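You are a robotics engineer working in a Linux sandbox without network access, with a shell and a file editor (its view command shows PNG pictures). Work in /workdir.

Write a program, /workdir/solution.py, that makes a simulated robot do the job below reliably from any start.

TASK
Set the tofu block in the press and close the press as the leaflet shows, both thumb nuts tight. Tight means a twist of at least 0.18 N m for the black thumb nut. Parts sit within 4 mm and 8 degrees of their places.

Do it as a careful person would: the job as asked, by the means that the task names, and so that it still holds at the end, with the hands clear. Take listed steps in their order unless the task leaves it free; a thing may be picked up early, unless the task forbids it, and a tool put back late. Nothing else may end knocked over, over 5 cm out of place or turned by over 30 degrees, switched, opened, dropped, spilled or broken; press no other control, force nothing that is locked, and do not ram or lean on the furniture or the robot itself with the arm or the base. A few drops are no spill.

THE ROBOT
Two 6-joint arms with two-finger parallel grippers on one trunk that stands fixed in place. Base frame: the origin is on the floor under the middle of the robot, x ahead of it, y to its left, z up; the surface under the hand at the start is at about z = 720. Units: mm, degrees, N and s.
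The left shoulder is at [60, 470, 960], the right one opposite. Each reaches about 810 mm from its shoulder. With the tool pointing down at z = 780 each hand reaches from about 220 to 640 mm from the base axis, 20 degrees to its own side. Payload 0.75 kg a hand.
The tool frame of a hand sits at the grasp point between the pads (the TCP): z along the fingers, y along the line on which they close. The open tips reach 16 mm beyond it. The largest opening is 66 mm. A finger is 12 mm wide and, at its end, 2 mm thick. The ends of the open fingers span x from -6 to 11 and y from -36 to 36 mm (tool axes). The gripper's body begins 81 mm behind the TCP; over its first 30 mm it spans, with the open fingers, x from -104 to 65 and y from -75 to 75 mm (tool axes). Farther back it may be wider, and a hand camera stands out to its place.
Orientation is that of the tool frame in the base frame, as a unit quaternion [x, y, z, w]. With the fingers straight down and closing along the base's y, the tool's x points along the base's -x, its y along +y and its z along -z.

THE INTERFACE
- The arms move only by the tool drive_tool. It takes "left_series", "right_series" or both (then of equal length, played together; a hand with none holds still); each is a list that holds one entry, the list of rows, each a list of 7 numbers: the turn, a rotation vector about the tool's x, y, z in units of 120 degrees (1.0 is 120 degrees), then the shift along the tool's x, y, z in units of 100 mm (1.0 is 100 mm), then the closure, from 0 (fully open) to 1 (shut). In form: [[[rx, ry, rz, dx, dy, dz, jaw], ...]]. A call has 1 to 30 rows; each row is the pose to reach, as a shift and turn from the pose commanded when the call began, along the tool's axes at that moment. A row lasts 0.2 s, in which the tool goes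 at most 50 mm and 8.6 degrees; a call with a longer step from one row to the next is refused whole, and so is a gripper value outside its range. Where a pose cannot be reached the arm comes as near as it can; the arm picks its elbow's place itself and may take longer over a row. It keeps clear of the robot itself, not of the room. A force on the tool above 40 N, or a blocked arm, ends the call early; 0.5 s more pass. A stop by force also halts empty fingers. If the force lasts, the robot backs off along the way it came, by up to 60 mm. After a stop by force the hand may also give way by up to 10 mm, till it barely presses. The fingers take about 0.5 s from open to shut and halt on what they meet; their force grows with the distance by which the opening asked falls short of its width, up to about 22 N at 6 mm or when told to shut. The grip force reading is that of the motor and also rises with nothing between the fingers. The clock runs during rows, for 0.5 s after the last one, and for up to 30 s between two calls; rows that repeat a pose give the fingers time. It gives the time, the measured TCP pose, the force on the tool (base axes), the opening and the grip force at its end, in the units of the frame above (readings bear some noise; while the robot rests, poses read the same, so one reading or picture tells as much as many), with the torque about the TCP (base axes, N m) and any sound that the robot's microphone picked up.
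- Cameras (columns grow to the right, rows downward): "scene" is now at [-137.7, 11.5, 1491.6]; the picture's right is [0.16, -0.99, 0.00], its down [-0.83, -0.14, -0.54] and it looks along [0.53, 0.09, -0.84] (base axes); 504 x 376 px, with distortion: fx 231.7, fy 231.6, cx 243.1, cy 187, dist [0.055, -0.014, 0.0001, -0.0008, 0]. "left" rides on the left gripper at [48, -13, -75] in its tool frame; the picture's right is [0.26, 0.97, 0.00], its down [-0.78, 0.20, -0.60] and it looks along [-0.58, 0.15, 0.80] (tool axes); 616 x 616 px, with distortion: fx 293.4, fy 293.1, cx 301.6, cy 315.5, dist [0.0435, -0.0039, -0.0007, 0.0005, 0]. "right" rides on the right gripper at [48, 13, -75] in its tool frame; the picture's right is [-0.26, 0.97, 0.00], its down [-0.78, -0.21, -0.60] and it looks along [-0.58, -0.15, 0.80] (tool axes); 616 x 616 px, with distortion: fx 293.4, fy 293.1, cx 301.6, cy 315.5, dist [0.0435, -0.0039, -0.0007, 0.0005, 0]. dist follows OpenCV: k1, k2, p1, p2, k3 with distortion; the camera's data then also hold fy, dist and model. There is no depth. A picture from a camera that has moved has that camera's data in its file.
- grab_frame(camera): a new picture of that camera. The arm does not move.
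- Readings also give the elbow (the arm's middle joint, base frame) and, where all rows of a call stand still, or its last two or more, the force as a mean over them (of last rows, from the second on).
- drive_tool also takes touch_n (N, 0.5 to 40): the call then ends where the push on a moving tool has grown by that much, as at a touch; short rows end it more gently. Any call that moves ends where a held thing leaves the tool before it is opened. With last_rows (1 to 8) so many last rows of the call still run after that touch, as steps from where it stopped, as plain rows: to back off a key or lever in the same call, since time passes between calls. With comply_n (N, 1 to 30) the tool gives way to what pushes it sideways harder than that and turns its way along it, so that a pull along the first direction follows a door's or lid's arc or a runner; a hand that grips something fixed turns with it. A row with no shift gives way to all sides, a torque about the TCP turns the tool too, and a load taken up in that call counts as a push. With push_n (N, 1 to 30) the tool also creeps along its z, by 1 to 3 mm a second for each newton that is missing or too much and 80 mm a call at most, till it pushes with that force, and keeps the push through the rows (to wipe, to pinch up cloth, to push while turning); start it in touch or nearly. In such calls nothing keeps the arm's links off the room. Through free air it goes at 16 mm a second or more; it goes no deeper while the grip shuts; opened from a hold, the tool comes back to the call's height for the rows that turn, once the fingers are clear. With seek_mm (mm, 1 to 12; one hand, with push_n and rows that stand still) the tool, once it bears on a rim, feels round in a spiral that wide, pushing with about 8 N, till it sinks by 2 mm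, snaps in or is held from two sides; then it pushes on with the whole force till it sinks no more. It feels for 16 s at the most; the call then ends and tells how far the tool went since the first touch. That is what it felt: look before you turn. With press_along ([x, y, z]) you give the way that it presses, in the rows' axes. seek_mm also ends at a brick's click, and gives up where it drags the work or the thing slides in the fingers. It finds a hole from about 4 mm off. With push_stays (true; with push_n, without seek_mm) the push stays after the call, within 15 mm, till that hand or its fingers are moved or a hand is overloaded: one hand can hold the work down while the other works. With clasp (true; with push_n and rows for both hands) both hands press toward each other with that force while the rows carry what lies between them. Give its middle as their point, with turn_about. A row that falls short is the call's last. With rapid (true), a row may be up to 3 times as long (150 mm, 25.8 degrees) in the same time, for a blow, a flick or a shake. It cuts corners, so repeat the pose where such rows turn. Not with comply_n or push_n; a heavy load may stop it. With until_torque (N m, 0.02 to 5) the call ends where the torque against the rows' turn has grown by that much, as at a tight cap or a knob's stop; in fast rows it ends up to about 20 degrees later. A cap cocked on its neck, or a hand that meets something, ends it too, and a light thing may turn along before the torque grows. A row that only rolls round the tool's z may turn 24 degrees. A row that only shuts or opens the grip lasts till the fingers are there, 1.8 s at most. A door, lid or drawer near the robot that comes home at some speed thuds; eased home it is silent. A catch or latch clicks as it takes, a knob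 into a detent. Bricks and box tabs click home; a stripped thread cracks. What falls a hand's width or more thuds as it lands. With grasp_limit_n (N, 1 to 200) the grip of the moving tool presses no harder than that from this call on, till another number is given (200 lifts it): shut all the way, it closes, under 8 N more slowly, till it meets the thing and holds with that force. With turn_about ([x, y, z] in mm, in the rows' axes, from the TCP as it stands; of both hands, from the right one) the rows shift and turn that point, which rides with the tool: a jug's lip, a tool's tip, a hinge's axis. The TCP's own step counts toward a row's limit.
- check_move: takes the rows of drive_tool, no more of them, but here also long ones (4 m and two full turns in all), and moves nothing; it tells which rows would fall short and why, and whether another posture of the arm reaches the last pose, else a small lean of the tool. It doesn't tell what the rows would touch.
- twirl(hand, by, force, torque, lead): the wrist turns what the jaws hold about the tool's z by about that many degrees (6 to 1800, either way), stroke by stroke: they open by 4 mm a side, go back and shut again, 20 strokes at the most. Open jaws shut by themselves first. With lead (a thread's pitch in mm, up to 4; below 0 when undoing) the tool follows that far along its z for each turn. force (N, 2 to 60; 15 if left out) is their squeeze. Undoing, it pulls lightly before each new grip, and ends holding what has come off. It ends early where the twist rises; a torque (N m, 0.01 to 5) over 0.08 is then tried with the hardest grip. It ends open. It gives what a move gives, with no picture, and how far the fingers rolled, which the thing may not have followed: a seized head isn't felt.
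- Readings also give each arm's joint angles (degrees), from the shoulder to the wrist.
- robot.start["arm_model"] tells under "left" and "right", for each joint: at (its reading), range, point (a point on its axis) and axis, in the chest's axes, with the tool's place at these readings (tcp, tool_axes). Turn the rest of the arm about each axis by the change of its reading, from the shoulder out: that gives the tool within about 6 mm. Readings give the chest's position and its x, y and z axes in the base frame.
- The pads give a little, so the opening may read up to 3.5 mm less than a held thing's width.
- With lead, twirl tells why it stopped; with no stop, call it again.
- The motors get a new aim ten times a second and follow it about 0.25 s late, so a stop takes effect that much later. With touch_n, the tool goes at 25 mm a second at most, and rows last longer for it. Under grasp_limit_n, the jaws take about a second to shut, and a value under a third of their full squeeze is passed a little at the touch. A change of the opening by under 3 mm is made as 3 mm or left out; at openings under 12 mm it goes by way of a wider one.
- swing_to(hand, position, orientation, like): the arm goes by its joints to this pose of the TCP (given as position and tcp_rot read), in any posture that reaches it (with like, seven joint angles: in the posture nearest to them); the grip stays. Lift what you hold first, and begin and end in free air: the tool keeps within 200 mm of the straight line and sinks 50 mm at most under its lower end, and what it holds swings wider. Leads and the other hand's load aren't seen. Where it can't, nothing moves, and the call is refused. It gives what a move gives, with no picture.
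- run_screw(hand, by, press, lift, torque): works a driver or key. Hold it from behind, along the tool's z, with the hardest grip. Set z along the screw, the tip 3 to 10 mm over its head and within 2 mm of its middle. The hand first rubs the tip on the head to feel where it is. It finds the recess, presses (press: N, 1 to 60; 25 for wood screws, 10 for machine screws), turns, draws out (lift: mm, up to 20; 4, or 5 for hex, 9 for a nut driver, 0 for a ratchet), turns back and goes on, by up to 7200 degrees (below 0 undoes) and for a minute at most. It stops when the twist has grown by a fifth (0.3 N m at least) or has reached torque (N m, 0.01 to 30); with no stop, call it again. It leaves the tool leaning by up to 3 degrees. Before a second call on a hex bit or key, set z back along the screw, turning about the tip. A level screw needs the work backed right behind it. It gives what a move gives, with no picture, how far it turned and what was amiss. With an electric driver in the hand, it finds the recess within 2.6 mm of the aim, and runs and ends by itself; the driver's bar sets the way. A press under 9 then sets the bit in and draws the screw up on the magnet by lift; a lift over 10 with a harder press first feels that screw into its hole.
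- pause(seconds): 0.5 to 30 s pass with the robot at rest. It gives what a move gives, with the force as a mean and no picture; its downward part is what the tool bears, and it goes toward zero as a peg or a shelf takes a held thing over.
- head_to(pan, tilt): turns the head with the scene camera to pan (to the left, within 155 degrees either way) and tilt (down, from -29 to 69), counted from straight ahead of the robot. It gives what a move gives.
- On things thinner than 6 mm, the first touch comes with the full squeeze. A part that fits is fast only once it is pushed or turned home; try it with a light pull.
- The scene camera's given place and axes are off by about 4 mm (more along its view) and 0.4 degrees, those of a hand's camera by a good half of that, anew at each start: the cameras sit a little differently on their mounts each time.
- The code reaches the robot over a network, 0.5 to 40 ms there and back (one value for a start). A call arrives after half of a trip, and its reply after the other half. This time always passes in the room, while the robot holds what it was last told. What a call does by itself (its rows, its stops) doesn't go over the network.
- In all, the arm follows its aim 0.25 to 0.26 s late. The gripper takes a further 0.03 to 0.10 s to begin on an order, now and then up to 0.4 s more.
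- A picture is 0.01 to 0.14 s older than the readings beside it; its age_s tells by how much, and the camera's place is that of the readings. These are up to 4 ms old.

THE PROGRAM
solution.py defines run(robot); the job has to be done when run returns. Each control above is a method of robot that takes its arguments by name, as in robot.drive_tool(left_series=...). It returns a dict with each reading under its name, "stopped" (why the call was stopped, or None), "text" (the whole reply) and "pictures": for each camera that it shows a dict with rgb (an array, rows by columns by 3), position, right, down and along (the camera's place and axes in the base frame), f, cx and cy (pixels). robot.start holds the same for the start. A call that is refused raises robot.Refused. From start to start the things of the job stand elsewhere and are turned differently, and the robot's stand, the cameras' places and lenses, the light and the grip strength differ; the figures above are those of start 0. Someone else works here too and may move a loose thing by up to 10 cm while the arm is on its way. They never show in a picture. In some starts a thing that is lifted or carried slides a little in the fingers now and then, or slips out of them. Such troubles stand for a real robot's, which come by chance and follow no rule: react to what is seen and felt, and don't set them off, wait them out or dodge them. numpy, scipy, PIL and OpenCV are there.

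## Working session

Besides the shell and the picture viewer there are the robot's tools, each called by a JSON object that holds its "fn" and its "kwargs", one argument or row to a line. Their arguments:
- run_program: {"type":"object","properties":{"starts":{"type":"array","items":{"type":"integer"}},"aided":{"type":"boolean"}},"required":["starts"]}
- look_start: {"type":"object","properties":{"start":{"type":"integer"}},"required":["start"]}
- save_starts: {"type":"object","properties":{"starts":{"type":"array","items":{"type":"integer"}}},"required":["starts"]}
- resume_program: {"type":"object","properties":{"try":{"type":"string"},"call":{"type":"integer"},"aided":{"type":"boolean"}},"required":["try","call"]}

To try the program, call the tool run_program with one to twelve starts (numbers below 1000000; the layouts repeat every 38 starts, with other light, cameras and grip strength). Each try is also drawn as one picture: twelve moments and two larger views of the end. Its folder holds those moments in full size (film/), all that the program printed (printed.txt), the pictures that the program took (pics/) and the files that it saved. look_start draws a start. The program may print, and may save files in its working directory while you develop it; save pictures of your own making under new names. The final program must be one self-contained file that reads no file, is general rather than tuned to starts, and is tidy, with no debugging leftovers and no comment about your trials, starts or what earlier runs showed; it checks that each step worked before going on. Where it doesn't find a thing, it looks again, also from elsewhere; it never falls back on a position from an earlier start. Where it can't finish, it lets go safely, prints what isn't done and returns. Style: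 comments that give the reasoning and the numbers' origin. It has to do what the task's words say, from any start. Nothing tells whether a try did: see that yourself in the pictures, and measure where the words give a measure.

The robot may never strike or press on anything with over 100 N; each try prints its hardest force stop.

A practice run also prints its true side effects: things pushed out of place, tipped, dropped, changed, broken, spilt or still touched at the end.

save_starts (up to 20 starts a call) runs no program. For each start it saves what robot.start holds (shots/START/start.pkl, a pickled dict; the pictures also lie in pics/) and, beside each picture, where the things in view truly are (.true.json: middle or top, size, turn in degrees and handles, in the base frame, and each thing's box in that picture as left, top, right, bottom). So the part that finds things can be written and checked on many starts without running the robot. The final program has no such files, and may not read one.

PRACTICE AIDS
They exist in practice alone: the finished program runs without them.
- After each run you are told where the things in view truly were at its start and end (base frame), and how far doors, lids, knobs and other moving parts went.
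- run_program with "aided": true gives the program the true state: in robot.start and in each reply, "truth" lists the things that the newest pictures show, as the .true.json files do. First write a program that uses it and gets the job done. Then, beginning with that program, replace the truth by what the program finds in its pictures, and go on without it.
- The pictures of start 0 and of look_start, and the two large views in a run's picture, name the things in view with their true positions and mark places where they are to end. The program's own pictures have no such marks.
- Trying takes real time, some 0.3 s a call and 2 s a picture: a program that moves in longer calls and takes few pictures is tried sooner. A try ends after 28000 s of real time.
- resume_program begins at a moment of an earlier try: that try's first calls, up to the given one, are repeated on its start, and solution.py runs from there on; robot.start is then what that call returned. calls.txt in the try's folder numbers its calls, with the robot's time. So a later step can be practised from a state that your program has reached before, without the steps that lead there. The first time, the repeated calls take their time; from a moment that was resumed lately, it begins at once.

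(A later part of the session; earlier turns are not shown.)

```bash
cd /workdir; ls; wc -l src/*.py; cat mk.sh; cat sm.sh; cat devlog.py
```

```text
ba.py
ba006.pkl
cams006.pkl
ck.py
dev.py
devlog.py
exp1.py
exp10.py
exp2.py
exp3.py
exp4.py
exp5.py
exp6.py
exp7.py
exp8.py
exp9.py
fcal.py
fing.pkl
ftri.py
fz.py
geo.pkl
geo.py
lay.py
lib0.py
mk.sh
ml.py
mont.py
pics
plot.py
replay.py
runs
sc.py
shots
show.py
sm.sh
solution.py
src
src_bak1
start0
t1.py
t10.py
t11.py
t12.py
t13.py
t14.py
t15.py
t16.py
t2.py
t3.py
t4.py
t5.py
t6.py
t7.py
t8.py
t9.py
v
vis0.py
zoom.py
   81 src/a_geo.py
  158 src/b_arm.py
  248 src/c_shapes.py
  163 src/d_see.py
  329 src/e_world.py
  183 src/f_plan.py
  226 src/g_move.py
  249 src/h_job.py
 1637 total
#!/bin/bash
# mk.sh [extra files]: build solution.py
cat src/*.py "$@" > solution.py && python3 -c "compile(open('solution.py').read(),'s','exec')"
#!/bin/bash
# sm.sh RUN : step summary
for f in runs/$1*/out.txt; do echo "#### $f"; awk '/^-- call/{c=$3;t=$5;next} /^==|STOPPED|sound/{printf "%s@%s ",c,t; print} !/^ |^==|^--/{print}' $f | sed 's/  */ /g; s/the commanded pose is now the measured one//' | cut -c1-150 | awk '{k=$0; sub(/^[0-9]*@[0-9.]* /,"",k); if(k==p){n++}else{if(n)print "   (x" n " more)"; n=0; print}; p=k}' ; done

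# ---- dev logging
import pickle, time, os
np.set_printoptions(precision=2, suppress=True, linewidth=200)
NAMES = {'tofu press base': 'base', 'press basket': 'basket', 'tofu block': 'tofu', 'pressing plate': 'plate', 'cross bar': 'bar', 'white collar': 'collar', 'black thumb nut': 'nut','grey prep board':'board'}
class Spy:
    def __init__(s, robot):
        s.r=robot; s.start=robot.start; s.Refused=robot.Refused; s.n=0; s.last=None; s.t=0; s.real={}; s.trace=open('trace.txt','w')
    def __getattr__(s,name):
        f=getattr(s.r,name)
        def call(**kw):
            s.n+=1; t0=time.time(); rep=f(**kw); s.last=rep; s.t=rep.get('time_s',s.t); s.real[name]=s.real.get(name,0)+time.time()-t0
            side='left' if 'left_series' in kw or kw.get('hand')=='left' else 'right'
            if name=='drive_tool': s.trace.write('%d %.1f real %.1f %s rows %d %s F %s M %s open %s grip %s pics %d\n'%(s.n,s.t,time.time()-t0,side,len(kw[side+'_series'][0]),rep[side+'_position'],rep[side+'_force'],rep[side+'_moment'],rep[side+'_opening'],rep[side+'_grip_force'],len(rep.get('pictures') or {}))); s.trace.flush()
            if rep.get('stopped'): print('   [%d] %s STOPPED: %s'%(s.n,name,rep['stopped']))
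            if 'sound' in rep['text'].lower() or 'hear' in rep['text'].lower(): print('   [%d] sound'%s.n,[l for l in rep['text'].split('\n') if 'sound' in l.lower() or 'hear' in l.lower()])
            return rep
        return call
LOG=[]; CK={}
_observe=World.observe
def observe(self,arm,data):
    state=dict(x=self.x.copy(),P=self.P.copy(),looked=[a.looked_from for a in self.arms],things=[(t.T,None if t.parent is None else t.parent.side if isinstance(t.parent,Arm) else self.things.index(t.parent),t.sure) for t in self.things],q=[a.q for a in self.arms],seat=[a.seat for a in self.arms])
    pic=_observe(self,arm,data)
    truth=self.robot.last.get('truth')
    C=inv(self.camera(arm))
    LOG.append(dict(side=arm.side,pic=data,truth=truth,q=arm.q.copy(),opening=arm.opening,state=state,call=self.robot.n,
        poses=[(t.kind,C@self.where(t)) for t in self.known()],tool=C@self.tool(arm)))
    s='  pic%d [%d] %s z%.0f '%(len(LOG)-1,self.robot.n,arm.side[0],self.tool(arm)[2,3])+' '.join('%s%.2f%s'%(t.kind[:4],t.last[0],'' if t.seen else '!') for t in self.known() if getattr(t,'last',None))
    held=[t for t in self.known() if t.parent is arm]
    if held:
        t=held[0]; E=inv(self.where(self.base))@self.where(t); s+=' | held %s rel %s'%(to_six(inv(getattr(self,'G',np.eye(4))@np.eye(4))@inv(t.T)).round(1),np.r_[E[:3,3],wrap(yaw_of(E),180),tilt_of(E)].round(1))
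        if truth:
            tp=[(NAMES[u['name']],flat(*u['centre'][:2],u['foot_top_z'][0],u['yaw'])) for u in truth if u['name'] in NAMES]
            B=[P for k,P in tp if k=='base']; H=[P for k,P in tp if k==t.kind]
            if B: self.trueB=B[0]
            if H and hasattr(self,'trueB'):
                B=self.trueB
                if abs(wrap(yaw_of(B)-yaw_of(self.where(self.base))))>90: B=B@flat(0,0,0,180)
                F=min((inv(B)@P for P in H),key=lambda F:np.linalg.norm(F[:3,3]-E[:3,3])); s+=' true %s'%np.r_[F[:3,3],wrap(yaw_of(F),180)].round(1)
    print(s)
    return pic
World.observe=observe
TR=[]
_follow=Arm.follow
def follow(self,path,learn=0.3,**o):
    q0=self.q.copy(); tr=self.trail.copy(); _follow(self,path,learn,**o)
    TR.append(dict(n=self.robot.n,side=self.side,q0=q0,path=np.array(path),q=self.q.copy(),aim=self.aim.copy(),way=self.way.copy(),trail=tr,F=self.reply[self.side+'_force'],opening=self.opening,grip=self.reply[self.side+'_grip_force']))
Arm.follow=follow
import builtins
OUT=open('out.txt','w')
def print(*a): builtins.print(*a,file=OUT,flush=True)
_run=run
def run(robot):
    t0=time.time(); spy=Spy(robot)
    try: _run(spy)
    finally:
        for l in LOG: l['pic']=dict(l['pic'],rgb=cv2.imencode('.png',l['pic']['rgb'])[1])
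        pickle.dump(LOG,open('log.pkl','wb')); pickle.dump(TR,open('tr.pkl','wb')); builtins.print('calls',spy.n,'pics',len(LOG),'sim %.0f real %.0f cpu %.0f'%(spy.t,time.time()-t0,time.process_time()),{k:round(v) for k,v in spy.real.items()})

def checkpoint(w,name,quiet=False):
    st=dict(x=w.x,P=w.P,n=w.robot.n,arms=[{k:v for k,v in a.__dict__.items() if k not in('robot','reply')} for a in w.arms],
        things=[({k:v for k,v in t.__dict__.items() if k not in('shape','parent')},None if t.parent is None else (w.arms+w.things).index(t.parent)) for t in w.things],
        extra={k:v for k,v in w.__dict__.items() if k not in('x','P','robot','arms','things','left','right','base','board','bar','plate','tofu','basket','nuts','collars') and isinstance(v,(int,float,np.ndarray,str,tuple))})
    CK[w.robot.n]=pickle.dumps(st); pickle.dump(CK,open('ck.pkl','wb')); print('-- call',w.robot.n,'t',w.robot.t)
def restore(cls,robot,path,n=None):
    class F: start=pickle.load(open('/workdir/shots/0/start.pkl','rb'))
    w=cls(F); st=pickle.load(open(path,'rb')); st=pickle.loads(st[n]) if n is not None else st; w.robot=robot; robot.n=st['n']; w.x,w.P=st['x'],st['P']; w.__dict__.update(st['extra'])
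    for a,d in zip(w.arms,st['arms']): a.__dict__.update(d); a.robot=robot
    for t,(d,p) in zip(w.things,st['things']): t.__dict__.update(d); t.parent=None if p is None else (w.arms+w.things)[p]
    return w

_step=Job.step
def step(self):
    checkpoint(self,str(self.robot.n),quiet=True); return _step(self)
Job.step=step
```

```bash
cd /workdir; cat src/a_geo.py src/b_arm.py
```

```text
from collections import namedtuple
from functools import cache, cached_property

import cv2
import numpy as np
from scipy.spatial import ConvexHull
from scipy.spatial.transform import Rotation


# ---------------------------------------------------------------- rigid poses (4 x 4, mm)

def turn(axis, degrees):
    """Rotation matrix about 'x', 'y' or 'z'."""
    c, s = np.cos(np.radians(degrees)), np.sin(np.radians(degrees))
    return np.array({'x': ((1, 0, 0), (0, c, -s), (0, s, c)), 'y': ((c, 0, s), (0, 1, 0), (-s, 0, c)),
                     'z': ((c, -s, 0), (s, c, 0), (0, 0, 1))}[axis])


def unit(v):
    v = np.asarray(v, float)
    return v / np.maximum(np.linalg.norm(v, axis=-1, keepdims=True), 1e-12)


def pose(p=(0, 0, 0), R=None):
    T = np.eye(4)
    T[:3, 3] = p
    if R is not None:
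        T[:3, :3] = R
    return T


def flat(x, y, z, yaw):
    """Pose of a thing that stands level."""
    return pose((x, y, z), turn('z', yaw))


def inv(T):
    return pose(-T[:3, :3].T @ T[:3, 3], T[:3, :3].T)


def apply(T, points):
    return np.asarray(points, float) @ T[:3, :3].T + T[:3, 3]


def rotvec(R):
    return Rotation.from_matrix(R[:3, :3]).as_rotvec(degrees=True)


def from_six(v):
    """Pose from a shift (mm) and a rotation vector (degrees)."""
    return pose(v[:3], cv2.Rodrigues(np.radians(v[3:]))[0])


def to_six(T):
    return np.r_[T[:3, 3], rotvec(T)]


def yaw_of(T):
    return np.degrees(np.arctan2(T[1, 0], T[0, 0]))


def tilt_of(T):
    return np.degrees(np.arccos(np.clip(T[2, 2], -1, 1)))


def wrap(degrees, period=360.0):
    return (degrees + period / 2) % period - period / 2


def slopes(f, x, h=0.01):
    """Jacobian of f at x."""
    y = f(x)
    return np.array([f(x + h * e) - y for e in np.eye(len(x))]).T / h


def grid(*axes):
    return np.stack(np.meshgrid(*axes, indexing='ij'), -1).reshape(-1, len(axes))


def span(half, step):
    return np.arange(-int(half / step), int(half / step) + 1) * float(step)


# ---------------------------------------------------------------- the arms

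# Link lengths as robot.start["arm_model"] gives them.
SHOULDER = {'left': np.array([60.0, 470, 960]), 'right': np.array([60.0, -470, 960])}
UPPER_ARM, FOREARM, HAND = np.array([59.55, 0, 300]), 300.0, 199.8
DOWN = np.diag([-1.0, 1, -1])


def forward(side, q):
    """Tool pose for the joints waist, shoulder, elbow, forearm roll, wrist pitch, wrist roll."""
    upper = turn('z', q[0]) @ turn('y', q[1])
    fore = upper @ turn('y', q[2])
    R = fore @ turn('z', q[3]) @ turn('y', q[4]) @ turn('z', q[5])
    return pose(SHOULDER[side] + upper @ UPPER_ARM + fore[:, 2] * FOREARM + R[:, 2] * HAND, R)


def stretch(side, T):
    """Distance from the shoulder to the wrist; the straight arm has 605.8."""
    return np.linalg.norm(T[:3, 3] - T[:3, 2] * HAND - SHOULDER[side])


def backward(side, T, roll=0.0):
    """Joints for a tool pose, elbow up, with the wrist roll nearest to the given one."""
    w = T[:3, 3] - T[:3, 2] * HAND - SHOULDER[side]
    a, b = np.linalg.norm(UPPER_ARM), FOREARM
    crook = np.degrees(np.arctan2(UPPER_ARM[0], UPPER_ARM[2]))
    bend = np.arccos(np.clip((w @ w - a * a - b * b) / (2 * a * b), -1, 0.995))
    waist = np.degrees(np.arctan2(w[1], w[0]))
    shoulder = np.degrees(np.arctan2(np.hypot(w[0], w[1]), w[2])
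                          - np.arctan2(b * np.sin(bend), a + b * np.cos(bend))) - crook
    elbow = np.degrees(bend) + crook
    M = (turn('z', waist) @ turn('y', shoulder + elbow)).T @ T[:3, :3]
    return np.array([waist, shoulder, elbow, np.degrees(np.arctan2(M[1, 2], M[0, 2])), tilt_of(M),
                     roll + wrap(np.degrees(np.arctan2(M[2, 1], -M[2, 0])) - roll)])


def within_reach(side, T, reach):
    """The pose, leaning outward about the TCP as far as it must to keep the wrist that near."""
    for _ in range(60):
        if stretch(side, T) <= reach:
            break
        axis = unit(np.cross(T[:3, 2], T[:3, 3] - SHOULDER[side]))
        T = pose(T[:3, 3], from_six(np.r_[0, 0, 0, axis * (0.1 + (stretch(side, T) - reach) / 4)])[:3, :3] @ T[:3, :3])
    return T


def downward(p, yaw, lean=(0, 0)):
    """Tool pose with the fingers down. At yaw 0 they close along y and the camera looks along x;
    lean is the way (x, y, in degrees) in which the fingers then tip."""
    return pose(p, from_six([0, 0, 0, lean[1], -lean[0], 0])[:3, :3] @ turn('z', yaw) @ DOWN)


class Setback(Exception):
    """A step has gone wrong in a way that another try may mend."""


class Arm:
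    """One arm, as its motors know it.

    Each joint is a soft spring with dry friction: it trails its command by one amount while it
    rises and by another while it falls. The commands lead by these amounts, joint by joint, so
    that the tool goes straight also where joints reverse.
    """

    def __init__(self, robot, side):
        self.robot, self.side = robot, side
        self.take(robot.start)
        self.aim = self.q.copy()
        self.jaw, self.lost = 0.0, False
        # Reading minus command of a falling (row 0) and a rising (row 1) joint; refined on the way.
        self.trail = np.array([[0.2, 2.4, 0.9, 0.15, 0.35, 0.22], [-0.2, 0.2, -0.1, -0.15, -0.35, -0.22]])
        self.way = np.zeros(6)

    def take(self, reply):
        """Keep a reply. Joint angles and pose are both rounded, so the two are merged."""
        self.reply = reply
        self.opening = reply[self.side + '_opening']
        T = pose(reply[self.side + '_position'], Rotation.from_quat(reply[self.side + '_tcp_rot']).as_matrix())
        mirror = -1 if self.side == 'left' else 1
        read = np.array(reply[self.side + '_joint angles'])[[0, 1, 3, 4, 5, 6]] * [mirror, 1, 1, mirror, 1, mirror]

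        def misfit(q):
            return np.r_[to_six(inv(T) @ forward(self.side, q)) / ([0.1] * 3 + [0.06] * 3), (q - read) / 0.05]

        self.q = read - np.linalg.lstsq(slopes(misfit, read), misfit(read), rcond=None)[0]

    def swing(self, q):
        """Go there by the joints. This also makes the command known again."""
        T = forward(self.side, q)
        mirror = -1 if self.side == 'left' else 1
        self.take(self.robot.swing_to(
            hand=self.side, position=T[:3, 3].tolist(), orientation=Rotation.from_matrix(T[:3, :3]).as_quat().tolist(),
            like=[float(a) for a in (mirror * q[0], q[1], 0, q[2], mirror * q[3], q[4], mirror * q[5])]))
        self.aim = np.array(q, float)

    def drive(self, rows, **options):
        self.take(self.robot.drive_tool(**{self.side + '_series': [rows]}, **options))
        if self.reply['stopped']:                           # the robot then commands the pose where it stands
            self.aim, self.lost = self.q.copy(), self.lost or 'left the tool' in self.reply['stopped']
            raise Setback('the %s arm was stopped: %s' % (self.side, self.reply['stopped']))

    def send(self, aims, **options):
        """Play joint commands as rows, with further rows between those that lie too far apart."""
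        path, last = [], self.aim
        for q in aims:
            step = to_six(inv(forward(self.side, last)) @ forward(self.side, q))
            n = int(max(np.linalg.norm(step[:3]) / 46, np.linalg.norm(step[3:]) / 8)) + 1
            path += [last + (q - last) * (k + 1) / n for k in range(n)]
            last = q
        for first in range(0, len(path), 20):
            part, origin = path[first:first + 20], inv(forward(self.side, self.aim))
            steps = [to_six(origin @ forward(self.side, q)) for q in part]
            rows = [[*(s[3:] / 120).tolist(), *(s[:3] / 100).tolist(), self.jaw] for s in steps]
            self.drive(rows, **options)
            self.aim = part[-1].copy()

    def follow(self, path, learn=0.3, **options):
        """Bring the joint readings along a path."""
        at, aim, aims, run = self.q.copy(), self.aim.copy(), [], np.zeros(6)
        for q in path:
            moves = np.abs(q - at) > 0.03
            way = np.where(moves, np.sign(q - at), self.way)
            run = np.where(way == self.way, run, 0) + moves * np.abs(q - at)
            aim = np.where(moves, q - np.where(way > 0, self.trail[1], self.trail[0]), aim)
            at, self.way = np.where(moves, q, at), way
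            aims.append(aim)
        self.send(aims + [aim], **options)
        if learn:
            for j in np.flatnonzero(run > learn):
                k = int(self.way[j] > 0)
                self.trail[k, j] += 0.6 * np.clip(self.q[j] - self.aim[j] - self.trail[k, j], -0.7, 0.7)

    def line(self, start, q, step):
        """Path between two sets of joints on which the TCP goes straight."""
        a, b = forward(self.side, start), forward(self.side, q)
        n = int(max(np.linalg.norm(b[:3, 3] - a[:3, 3]) / step, np.abs(q - start).max() / 7)) + 1
        path = []
        for f in np.arange(1, n) / n:
            between = start + f * (q - start)
            T = pose(a[:3, 3] + f * (b[:3, 3] - a[:3, 3]), forward(self.side, between)[:3, :3])
            path.append(backward(self.side, within_reach(self.side, T, 602), between[5]))
        return path + [q]

    def roll(self, degrees, step=22.0, rest=0, **options):
        """Turn the last joint alone, and rest for some rows. Above 0 is clockwise from behind the hand."""
        turns = np.r_[np.linspace(0, degrees, 2 + int(abs(degrees) / step))[1:], [degrees] * rest]
        self.drive([[0, 0, float(a) / 120, 0, 0, 0, self.jaw] for a in turns], **options)
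        self.aim[5] += degrees
        self.way[5] = np.sign(degrees)

    def grip(self, opening, force=200, slowly=False):
        """Bring the fingers to that opening (mm), pressing with at most that force."""
        ramp = np.linspace(self.opening, opening, 2 + slowly * int(abs(self.opening - opening) / 3.5))[1:]
        rows = [[0] * 6 + [float(np.clip(1 - width / 66, 0, 1))] for width in [*ramp, opening]]
        self.jaw = rows[-1][-1]
        self.drive(rows, grasp_limit_n=force)
```

```bash
cd /workdir; cat src/c_shapes.py src/d_see.py
```

```text
# ---------------------------------------------------------------- what the things look like

# Each frame has its origin in the middle of the thing's underside, x along its length.
# The sizes were measured in pictures of the hand cameras.
POST_X, POST_TOP, FLOOR = 76.0, 107.0, 6.0
FOOT = 0.6                                                  # where a lower edge shows, in its own shadow

# Colour by which a thing differs from the grey around it (weights of red, green, blue).
GREEN, WOOD, CREAM = (-0.5, 1, -0.5), (0.7, 0, -0.7), (0.6, 0.5, -0.8)
LIGHT, DARK = (0.33, 0.33, 0.33), (-0.33, -0.33, -0.33)


def rectangle(half_x, half_y, x=0, y=0):
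    return np.array([[1, 1], [-1, 1], [-1, -1], [1, -1]]) * [half_x, half_y] + np.array([x, y], float)


def circle(radius, x=0, y=0, n=24):
    a = np.arange(n) * 2 * np.pi / n
    return np.c_[x + radius * np.cos(a), y + radius * np.sin(a)]


def rounded(half_x, half_y, radius):
    arc = np.r_[circle(radius, n=16), [[radius, 0]]]
    return np.concatenate([corner + arc[4 * k:4 * k + 5]
                           for k, corner in enumerate(rectangle(half_x - radius, half_y - radius))])


def level(outline, z):
    return np.c_[outline, np.full(len(outline), float(z))]


class Shape:
    """Sharp edges, round rods (whose outline depends on the view) and the convex solids that hide them."""

    def __init__(self, tone, toned_below=np.inf, shaded_below=-np.inf):
        self.tone, self.toned_below, self.shaded_below = np.array(tone, float), toned_below, shaded_below
        self.lines, self.rods, self.solids = [], [], []
        self.planes, self.firsts = np.zeros((0, 4)), []

    def path(self, points):
        points = np.array(points, float)
        self.lines += zip(points[:-1], points[1:])

    def loop(self, outline, z):
        self.path(level(np.r_[outline, outline[:1]], z))

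    def rod(self, a, b, radius):
        self.rods.append((np.array(a, float), np.array(b, float), radius))

    def hull(self, points):
        self.solids.append(np.array(points, float))
        self.firsts.append(len(self.planes))
        self.planes = np.r_[self.planes, np.unique(ConvexHull(points).equations.round(5), axis=0)]
        corners = np.concatenate(self.solids)
        self.low, self.high = corners.min(0), corners.max(0)

    def prism(self, outline, z0, z1):
        self.hull(np.r_[level(outline, z0), level(outline, z1)])

    def box(self, outline, z0, z1, uprights=True):
        self.loop(outline, z0)
        self.loop(outline, z1)
        if uprights:
            self.lines += zip(level(outline, z0), level(outline, z1))
        self.prism(outline, z0, z1)

    def edges(self, eye):
        """Start and end of each edge, with the rods' outlines as seen from the eye."""
        outlines = []
        for a, b, radius in self.rods:
            axis = unit(b - a)
            toward = eye - a - axis * ((eye - a) @ axis)
            near = min(radius / np.linalg.norm(toward), 1.0)
            aside = np.cross(axis, unit(toward)) * np.sqrt(1 - near * near)
            outlines += [np.array([a, b]) + radius * (near * unit(toward) + k * aside) for k in (1, -1)]
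        return np.array(self.lines + outlines)

    def cast(self, T, rays):
        """How far rays from the origin go till they hit the shape at the pose T."""
        eye, rays = inv(T)[:3, 3], rays @ T[:3, :3]
        middle = (self.low + self.high) / 2 - eye
        near = middle @ middle - np.maximum(rays @ middle, 0) ** 2 < np.sum((self.high - self.low) ** 2) / 4
        distance = np.full(len(rays), np.inf)
        if near.any():
            rate = rays[near] @ self.planes[:, :3].T + 1e-12
            t = -(self.planes[:, :3] @ eye + self.planes[:, 3]) / rate
            enter = np.maximum.reduceat(np.where(rate < 0, t, 0), self.firsts, axis=1)
            leave = np.minimum.reduceat(np.where(rate > 0, t, np.inf), self.firsts, axis=1)
            distance[near] = np.where(enter < leave, enter, np.inf).min(1)
        return distance

    def distance(self, points):
        """About how far the nearest of some points is from the solids (below 0: inside)."""
        points = points[np.all((points > self.low - 30) & (points < self.high + 30), axis=1)]
        return np.maximum.reduceat(points @ self.planes[:, :3].T + self.planes[:, 3], self.firsts, axis=1).min(initial=30)

    @cached_property
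    def cloud(self):
        """Points about 4 mm apart along the solids' edges and across their faces."""
        points = []
        for solid in self.solids:
            for triangle in solid[ConvexHull(solid).simplices]:
                points += [np.linspace(a, b, 2 + int(np.linalg.norm(b - a) / 4)) for a, b in zip(triangle, triangle[[1, 2, 0]])]
        points = np.concatenate(points)
        return points[np.unique((points / 3).round(), axis=0, return_index=True)[1]]


def gap(a, T, b, U):
    """Room between the shape a at the pose T and the shape b at U, up to 30 mm."""
    if np.linalg.norm(T[:3, 3] - U[:3, 3]) > 30 + sum(np.linalg.norm(np.maximum(-s.low, s.high)) for s in (a, b)):
        return 30
    return min(a.distance(apply(inv(T) @ U, b.cloud)), b.distance(apply(inv(U) @ T, a.cloud)))


def rests_shape():
    """The two rests of the cross bar, in the frame of the board on which they are fixed."""
    s = Shape(DARK)
    for x in (180, 270):
        s.box(rectangle(5, 30, x, 30), 9, 19)
    return s


def board_shape():
    s = rests_shape()
    s.box(rounded(340, 165, 16), 1.4, 9, uprights=False)
    return s


def base_shape():
    s = Shape(GREEN, toned_below=20)                        # the posts above that are steel
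    outline, rim = rounded(100, 58, 8), 18.6
    s.loop(outline, 1)
    s.loop(outline, rim)
    s.loop(rounded(96.1, 54.1, 1.5), rim)
    s.prism(outline, 0, FLOOR)
    for k in (1, -1):
        s.prism(outline[k * outline[:, 0] > 95], 0, rim)
        s.prism(outline[k * outline[:, 1] > 53], 0, rim)
        x = k * POST_X
        s.rod((x, 0, 14), (x, 0, 105), 4)
        s.loop(circle(3, x, n=12), 106)
        s.hull(np.r_[level(circle(3.9, x, n=12), 0), level(circle(3.9, x, n=12), 105), level(circle(3, x, n=12), 106)])
        s.loop(circle(7.7, x), 14)
        s.prism(circle(7.7, x, n=12), 0, 14)
        for rib in (rectangle(2.85, 16, k * 57), rectangle(10, 2.85, k * 34, 37), rectangle(10, 2.85, k * 34, -37)):
            s.box(rib, 6.5, 12.3)
    return s


def basket_shape():
    s = Shape(LIGHT)
    wall, slot, sill, top = 2.85, 16.1, 14, 46
    s.loop(rectangle(53, 33), FOOT)
    s.lines += zip(level(rectangle(53, 33), FOOT), level(rectangle(53, 33), top))
    s.prism(rectangle(53, 33), FOOT, 3)
    for k in (1, -1):
        s.prism(rectangle(wall / 2, 33, k * (53 - wall / 2)), FOOT, top)
        s.prism(rectangle(53, wall / 2, 0, k * (33 - wall / 2)), FOOT, sill)
        for j in (1, -1):
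            s.prism(rectangle((53 - slot) / 2, wall / 2, k * (53 + slot) / 2, j * (33 - wall / 2)), FOOT, top)
        for x, y in ((53, 33), (53 - wall, 33 - wall)):
            half = [(0, y, sill), (k * slot, y, sill), (k * slot, y, top), (k * x, y, top)]
            s.path(half + [(a, -b, c) for a, b, c in half[::-1]])
    return s


def tofu_shape(width=56):
    s = Shape(CREAM)
    r = 2.4
    corners = rectangle(48 - r, width / 2 - r)
    for a, b in zip(corners, np.roll(corners, -1, 0)):
        s.rod((*a, r), (*b, r), r)
        s.rod((*a, 36 - r), (*b, 36 - r), r)
        s.rod((*a, r), (*a, 36 - r), r)
    ways = grid(*[(-1, 0, 1)] * 3)
    s.hull((np.r_[level(corners, r), level(corners, 36 - r)][:, None] + r * unit(ways)).reshape(-1, 3))
    return s


def plate_shape():
    s = Shape(GREEN)
    s.box(rectangle(49.1, 29.1), 1, 6)
    s.box(rectangle(29.7, 7.7), 6, 27.3)
    return s


def bar_shape():
    s = Shape(WOOD)
    s.box(rectangle(94, 15), FOOT, 12)
    for k in (1, -1):
        s.loop(circle(5, k * POST_X), 12)
    return s


def collar_shape():
    s = Shape(LIGHT, shaded_below=9)                        # its wall may be darker than the table
    s.box(circle(12.08, n=32), FOOT, 10, uprights=False)
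    s.loop(circle(4.5), 10)
    s.rod((0, 0, FOOT), (0, 0, 10), 12.08)
    return s


def nut_shape():
    """A knob with six lobes on a round boss; its x points at a dale between two lobes."""
    s = Shape(DARK)
    ring = circle(1, n=48)
    radius = 17 - 0.95 * np.cos(np.arange(48) * np.pi / 4)[:, None]
    s.loop(ring * radius, 8)
    s.loop(ring * radius, 20.7)
    s.loop(ring * (radius - 1.9), 23.2)
    s.loop(circle(11.7), FOOT)
    s.rod((0, 0, FOOT), (0, 0, 8), 11.7)
    for x, y in circle(13, n=12)[1::2]:
        s.rod((x, y, 8), (x, y, 20.7), 5)
        s.prism(circle(4.9, x, y, 12), 8, 20.7)
    s.hull(np.r_[level(circle(15.9), 8), level(circle(15.9), 20.7), level(circle(14), 23.2)])
    s.prism(circle(11.6), FOOT, 8)
    return s


def fingers_shape(opening):
    """Both fingers in the tool's frame: a thin wedge each, with a knuckle behind it."""
    s = Shape(DARK)
    tip, toe, heel = (8.07, 2.36, 15.75), (8.07, 0, 15.75), (-1.7, 0, 15.75)
    ridge, back = (18.28, 24.16, -35), (-23.76, 6.08, -45.2)
    wedge = [tip, toe, heel, ridge, (18.3, 5.5, -35), (-29, 7.4, -59), (-29, 27, -59), (18, 7.4, -59), (18, 27, -59)]
    knuckle = [(x, y, z) for y in (7, 27.5) for x, z in
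               ((18.5, -37), (25.2, -44.5), (27.3, -50), (26.5, -55), (19, -61), (18, -81), (-22, -81), (-22, -59))]
    for side in (1, -1):
        def placed(points):
            return (np.array(points, float) + [0, opening / 2, 0]) * [1, side, 1]

        s.path(placed([ridge, tip]))
        s.path(placed([toe, heel, back]))
        s.hull(placed(wedge))
        s.hull(placed(knuckle))
    return s


@cache
def hand_shape(opening):
    """The fingers with the gripper's body, as the robot's description bounds it."""
    s = fingers_shape(opening)
    s.prism(rectangle(84.5, 75, -19.5), -111, -81)
    s.prism(rectangle(22, 36, 48), -100, -62)               # the camera, on either hand
    return s


# ---------------------------------------------------------------- fitting a shape to a picture

class Picture:
    """A picture, with the poses (in the camera's frame) of all that may hide something in it."""

    def __init__(self, data):
        self.image = cv2.GaussianBlur(data['rgb'].astype(np.float32), (0, 0), 0.6)
        self.image *= 125 / np.percentile(self.image[::4, ::4], 60)
        self.log = np.log(self.image + 12)
        some = self.log[::4, ::4].reshape(-1, 3)
        balanced = self.log - np.median(some - some.mean(1, keepdims=True), axis=0)
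        self.hue = np.maximum(balanced.max(2) - balanced.min(2) - 0.12, 0)
        self.focal, self.centre = np.array([data['f'], data['fy']]), np.array([data['cx'], data['cy']])
        self.dist = data['dist']
        self.size = np.array(self.image.shape[1::-1])
        self.blocks, self.rises = [], {}

    def project(self, points):
        depth = np.maximum(points[..., 2], 1.0)
        x, y = np.clip(points[..., 0] / depth, -2, 2), np.clip(points[..., 1] / depth, -2, 2)
        k1, k2, p1, p2 = self.dist[:4]
        r2 = x * x + y * y
        gain = 1 + k1 * r2 + k2 * r2 * r2
        return self.centre + self.focal * np.stack([x * gain + 2 * p1 * x * y + p2 * (r2 + 2 * x * x),
                                                    y * gain + p1 * (r2 + 2 * y * y) + 2 * p2 * x * y], -1)

    def inside(self, pixels, margin=4):
        return np.all((pixels > margin) & (pixels < self.size - 1 - margin), axis=-1)

    def hidden(self, rays):
        """How far the rays go till something else is in their way."""
        return np.min([np.full(len(rays), np.inf)] + [shape.cast(T, rays) for shape, T in self.blocks], axis=0)

    def samples(self, shape, T, gap=4):
        """Points on the edges that can be seen, about gap pixels apart: in the shape's frame, as
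        pixels, with the edge's normal in the picture, and with the side (1, -1) on which the thing
        lies where the edge is part of its outline (else 0)."""
        edges = shape.edges(inv(T)[:3, 3])
        ends = apply(T, edges)
        length = np.linalg.norm(edges[:, 1] - edges[:, 0], axis=1) * self.focal[0] / np.maximum(ends[:, :, 2].mean(1), 60)
        total = np.cumsum(length)
        along = np.arange(gap / 2, total[-1], gap)
        which = np.searchsorted(total, along)
        way = edges[which, 1] - edges[which, 0]
        own = edges[which, 1] - way * ((total[which] - along) / length[which])[:, None]
        points = apply(T, own)
        keep = (points[:, 2] > 15) & self.inside(self.project(points))
        own, points, which, way = own[keep], points[keep], which[keep], unit(way[keep]) @ T[:3, :3].T
        pixels = self.project(points)
        normals = unit(self.project(points + 0.1 * way) - pixels)[:, ::-1] * [-1, 1]
        aside = unit(np.cross(points, way))
        aside *= np.sign(np.sum((self.project(points + 0.1 * aside) - pixels) * normals, axis=1))[:, None]

        # A ray just to each side of the edge tells what lies there.
        distance = np.linalg.norm(points, axis=1)
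        step = aside * np.maximum(0.35, distance / 400)[:, None]
        rays = unit(np.r_[points + step, points - step])
        wide = unit(np.r_[points + 4 * step, points - 4 * step])
        mine, others = shape.cast(T, rays).reshape(2, -1), self.hidden(wide).reshape(2, -1)
        beyond = mine.max(0) - distance
        keep = (others.min(0) > distance - 4) & (beyond > np.where(which < len(shape.lines), -0.8, 4))
        side = (np.isfinite(mine[0]).astype(int) - np.isfinite(mine[1])) * (own[:, 2] < shape.toned_below)
        return own[keep], pixels[keep], normals[keep], side[keep]

    def feature(self, tone):
        """How much of a thing's colour each pixel has, whatever the strength of the light."""
        colour = self.log @ np.array(tone, np.float32)
        return colour - self.hue if tone[0] == tone[1] == tone[2] else colour      # white and black have no hue

    def rates(self, T, own, normals):
        """How far edge points go along their normals in the picture as the shape shifts and turns."""
        points = apply(T, own)
        rate = normals * self.focal / points[:, 2:]
        rate = np.c_[rate, -np.sum(rate * points[:, :2], axis=1) / points[:, 2]] @ T[:3, :3]
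        return np.c_[rate, np.radians(np.cross(own, rate))]

    def rise(self, tone, blur):
        """Which way a thing's colour rises at each pixel; of length 1 where it does so steeply."""
        key = (*tone, round(blur, 1))
        if key not in self.rises:
            smooth = cv2.GaussianBlur(self.feature(tone), (0, 0), blur)
            rise = np.dstack([cv2.Sobel(smooth, -1, 1, 0), cv2.Sobel(smooth, -1, 0, 1)]) * blur / 3
            self.rises = {key: rise / (np.linalg.norm(rise, axis=2, keepdims=True) + 0.06)}
        return self.rises[key]

    def scan(self, shape, T, moves, blur, costs=0):
        """Of some small moves from the pose T, the one that lays the shape's outline best on a rise
        of its colour. Returns a score (1 at most) and the pose."""
        own, _, normals, side = self.samples(shape, T, 2 * blur)
        own, normals = own[side != 0], (normals * side[:, None])[side != 0]
        if len(own) < 5:
            return 0, None
        points = apply(T, own + moves[:, None, :3] + np.cross(np.radians(moves[:, None, 3:]), own))
        found = cv2.remap(self.rise(shape.tone, blur), self.project(points).astype(np.float32), None, cv2.INTER_LINEAR)
        score = np.sum(found * normals, axis=(1, 2)) / (len(own) + 3) - costs
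        return (score.max(), T @ from_six(moves[score.argmax()])) if score.max() > 0 else (0, None)

    def near(self, shape, T, spread):
        """Scan for a shape about the pose T, as far as the covariance of that pose allows: along
        the four ways in which its doubt shows most in the picture, from coarse to fine."""
        own, _, normals, side = self.samples(shape, T, 5)
        if np.count_nonzero(side) < 6:
            return None
        root = np.linalg.cholesky(spread)
        _, pixels, ways = np.linalg.svd(self.rates(T, own, normals)[side != 0] @ root, full_matrices=False)
        pixels, ways = pixels[:4] / np.sqrt(np.count_nonzero(side)), ways[:4] @ root.T
        halves, centre = 3 * pixels + 1, np.zeros(4)
        while True:
            step = max(1.0, halves[0] / 12, halves.prod() ** 0.25 / 4)
            sigmas = centre + grid(*[span(half, step) for half in halves]) / pixels
            _, best = self.scan(shape, T, sigmas @ ways, 1.3 * step, 0.01 * np.sum(sigmas ** 2, axis=1))
            if best is None or step < 1.6:
                return best
            centre = np.linalg.lstsq(ways.T, to_six(inv(T) @ best), rcond=None)[0]
            halves = np.minimum(halves, 2 * step)

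    def snap(self, shape, pixels, normals, side, reach):
        """Offset along each normal to the likeliest edge in the picture, and whether there is one."""
        steps = np.arange(-reach - 1, reach + 1.01, 0.5)
        profile = 0
        for k in (-1, 0, 1):
            grid = (pixels + k * normals[:, ::-1] * [1, -1])[:, None] + steps[:, None] * normals[:, None]
            profile = profile + cv2.remap(self.image, grid.astype(np.float32), None, cv2.INTER_LINEAR,
                                          borderMode=cv2.BORDER_REPLICATE) / 3
        change = profile[:, 2:] - profile[:, :-2]
        toned = (np.log(profile[:, 2:] + 12) - np.log(profile[:, :-2] + 12)) @ shape.tone * side[:, None]
        strength = np.linalg.norm(change, axis=2) + (100 * np.maximum(toned, 0) if shape.tone.min() < 0 < shape.tone.max() else 0)
        a, b, c = strength[:, :-2], strength[:, 1:-1], strength[:, 2:]
        right_way = (side[:, None] == 0) | (toned[:, 1:-1] > 0.008)
        offset = steps[2:-2] + 0.25 * (a - c) / np.minimum(a - 2 * b + c, -1e-6)
        score = np.where((b >= a) & (b > c) & (b > 4.5) & right_way,
                         np.sqrt(b) * np.exp(-(np.clip(offset, -99, 99) / reach) ** 2), 0)
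        best = np.arange(len(score)), score.argmax(1)
        return offset[best], score[best] > 0

    def fit(self, shape, expected, spread, start=None, reaches=(6, 4, 3, 2)):
        """Pose of a shape whose edges best match the picture, given where it is expected and the
        covariance of that. Also returns the information that the picture holds on the pose, and the
        share of the edges that matched. None if too little of it is in view."""
        T, stiffness = expected if start is None else start, np.linalg.inv(spread)
        for reach in reaches:
            own, pixels, normals, side = self.samples(shape, T, 3 if reach < 4 else 5)
            if np.count_nonzero(side) < 10:
                return None
            offset, found = self.snap(shape, pixels, normals, side * (own[:, 2] > shape.shaded_below), reach)
            if reach > 4:
                found &= side != 0
            goal = pixels + normals * (offset * found)[:, None]
            for _ in range(4):
                points = apply(T, own)
                miss = np.sum((self.project(points) - goal) * normals, axis=1)
                rate = self.rates(T, own, normals)
                # Neighbours err alike, so many points count less than their number; the shapes
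                # are true to about 0.2 mm, which matters close by.
                weight = found / (1 + (miss / (0.25 * reach)) ** 2) / (0.5 + (0.2 * self.focal[0] / points[:, 2]) ** 2)
                weight *= 150 / (150 + found.sum())
                information = rate.T @ (rate * weight[:, None])
                T = T @ from_six(-np.linalg.solve(information + stiffness, rate.T @ (weight * miss)
                                                  + stiffness @ to_six(inv(expected) @ T)))
        good = found & (np.abs(miss) < 0.7 + 0.2 * self.focal[0] / points[:, 2])
        return T, information, 0.75 * good[side != 0].mean() + 0.25 * good.mean()
```

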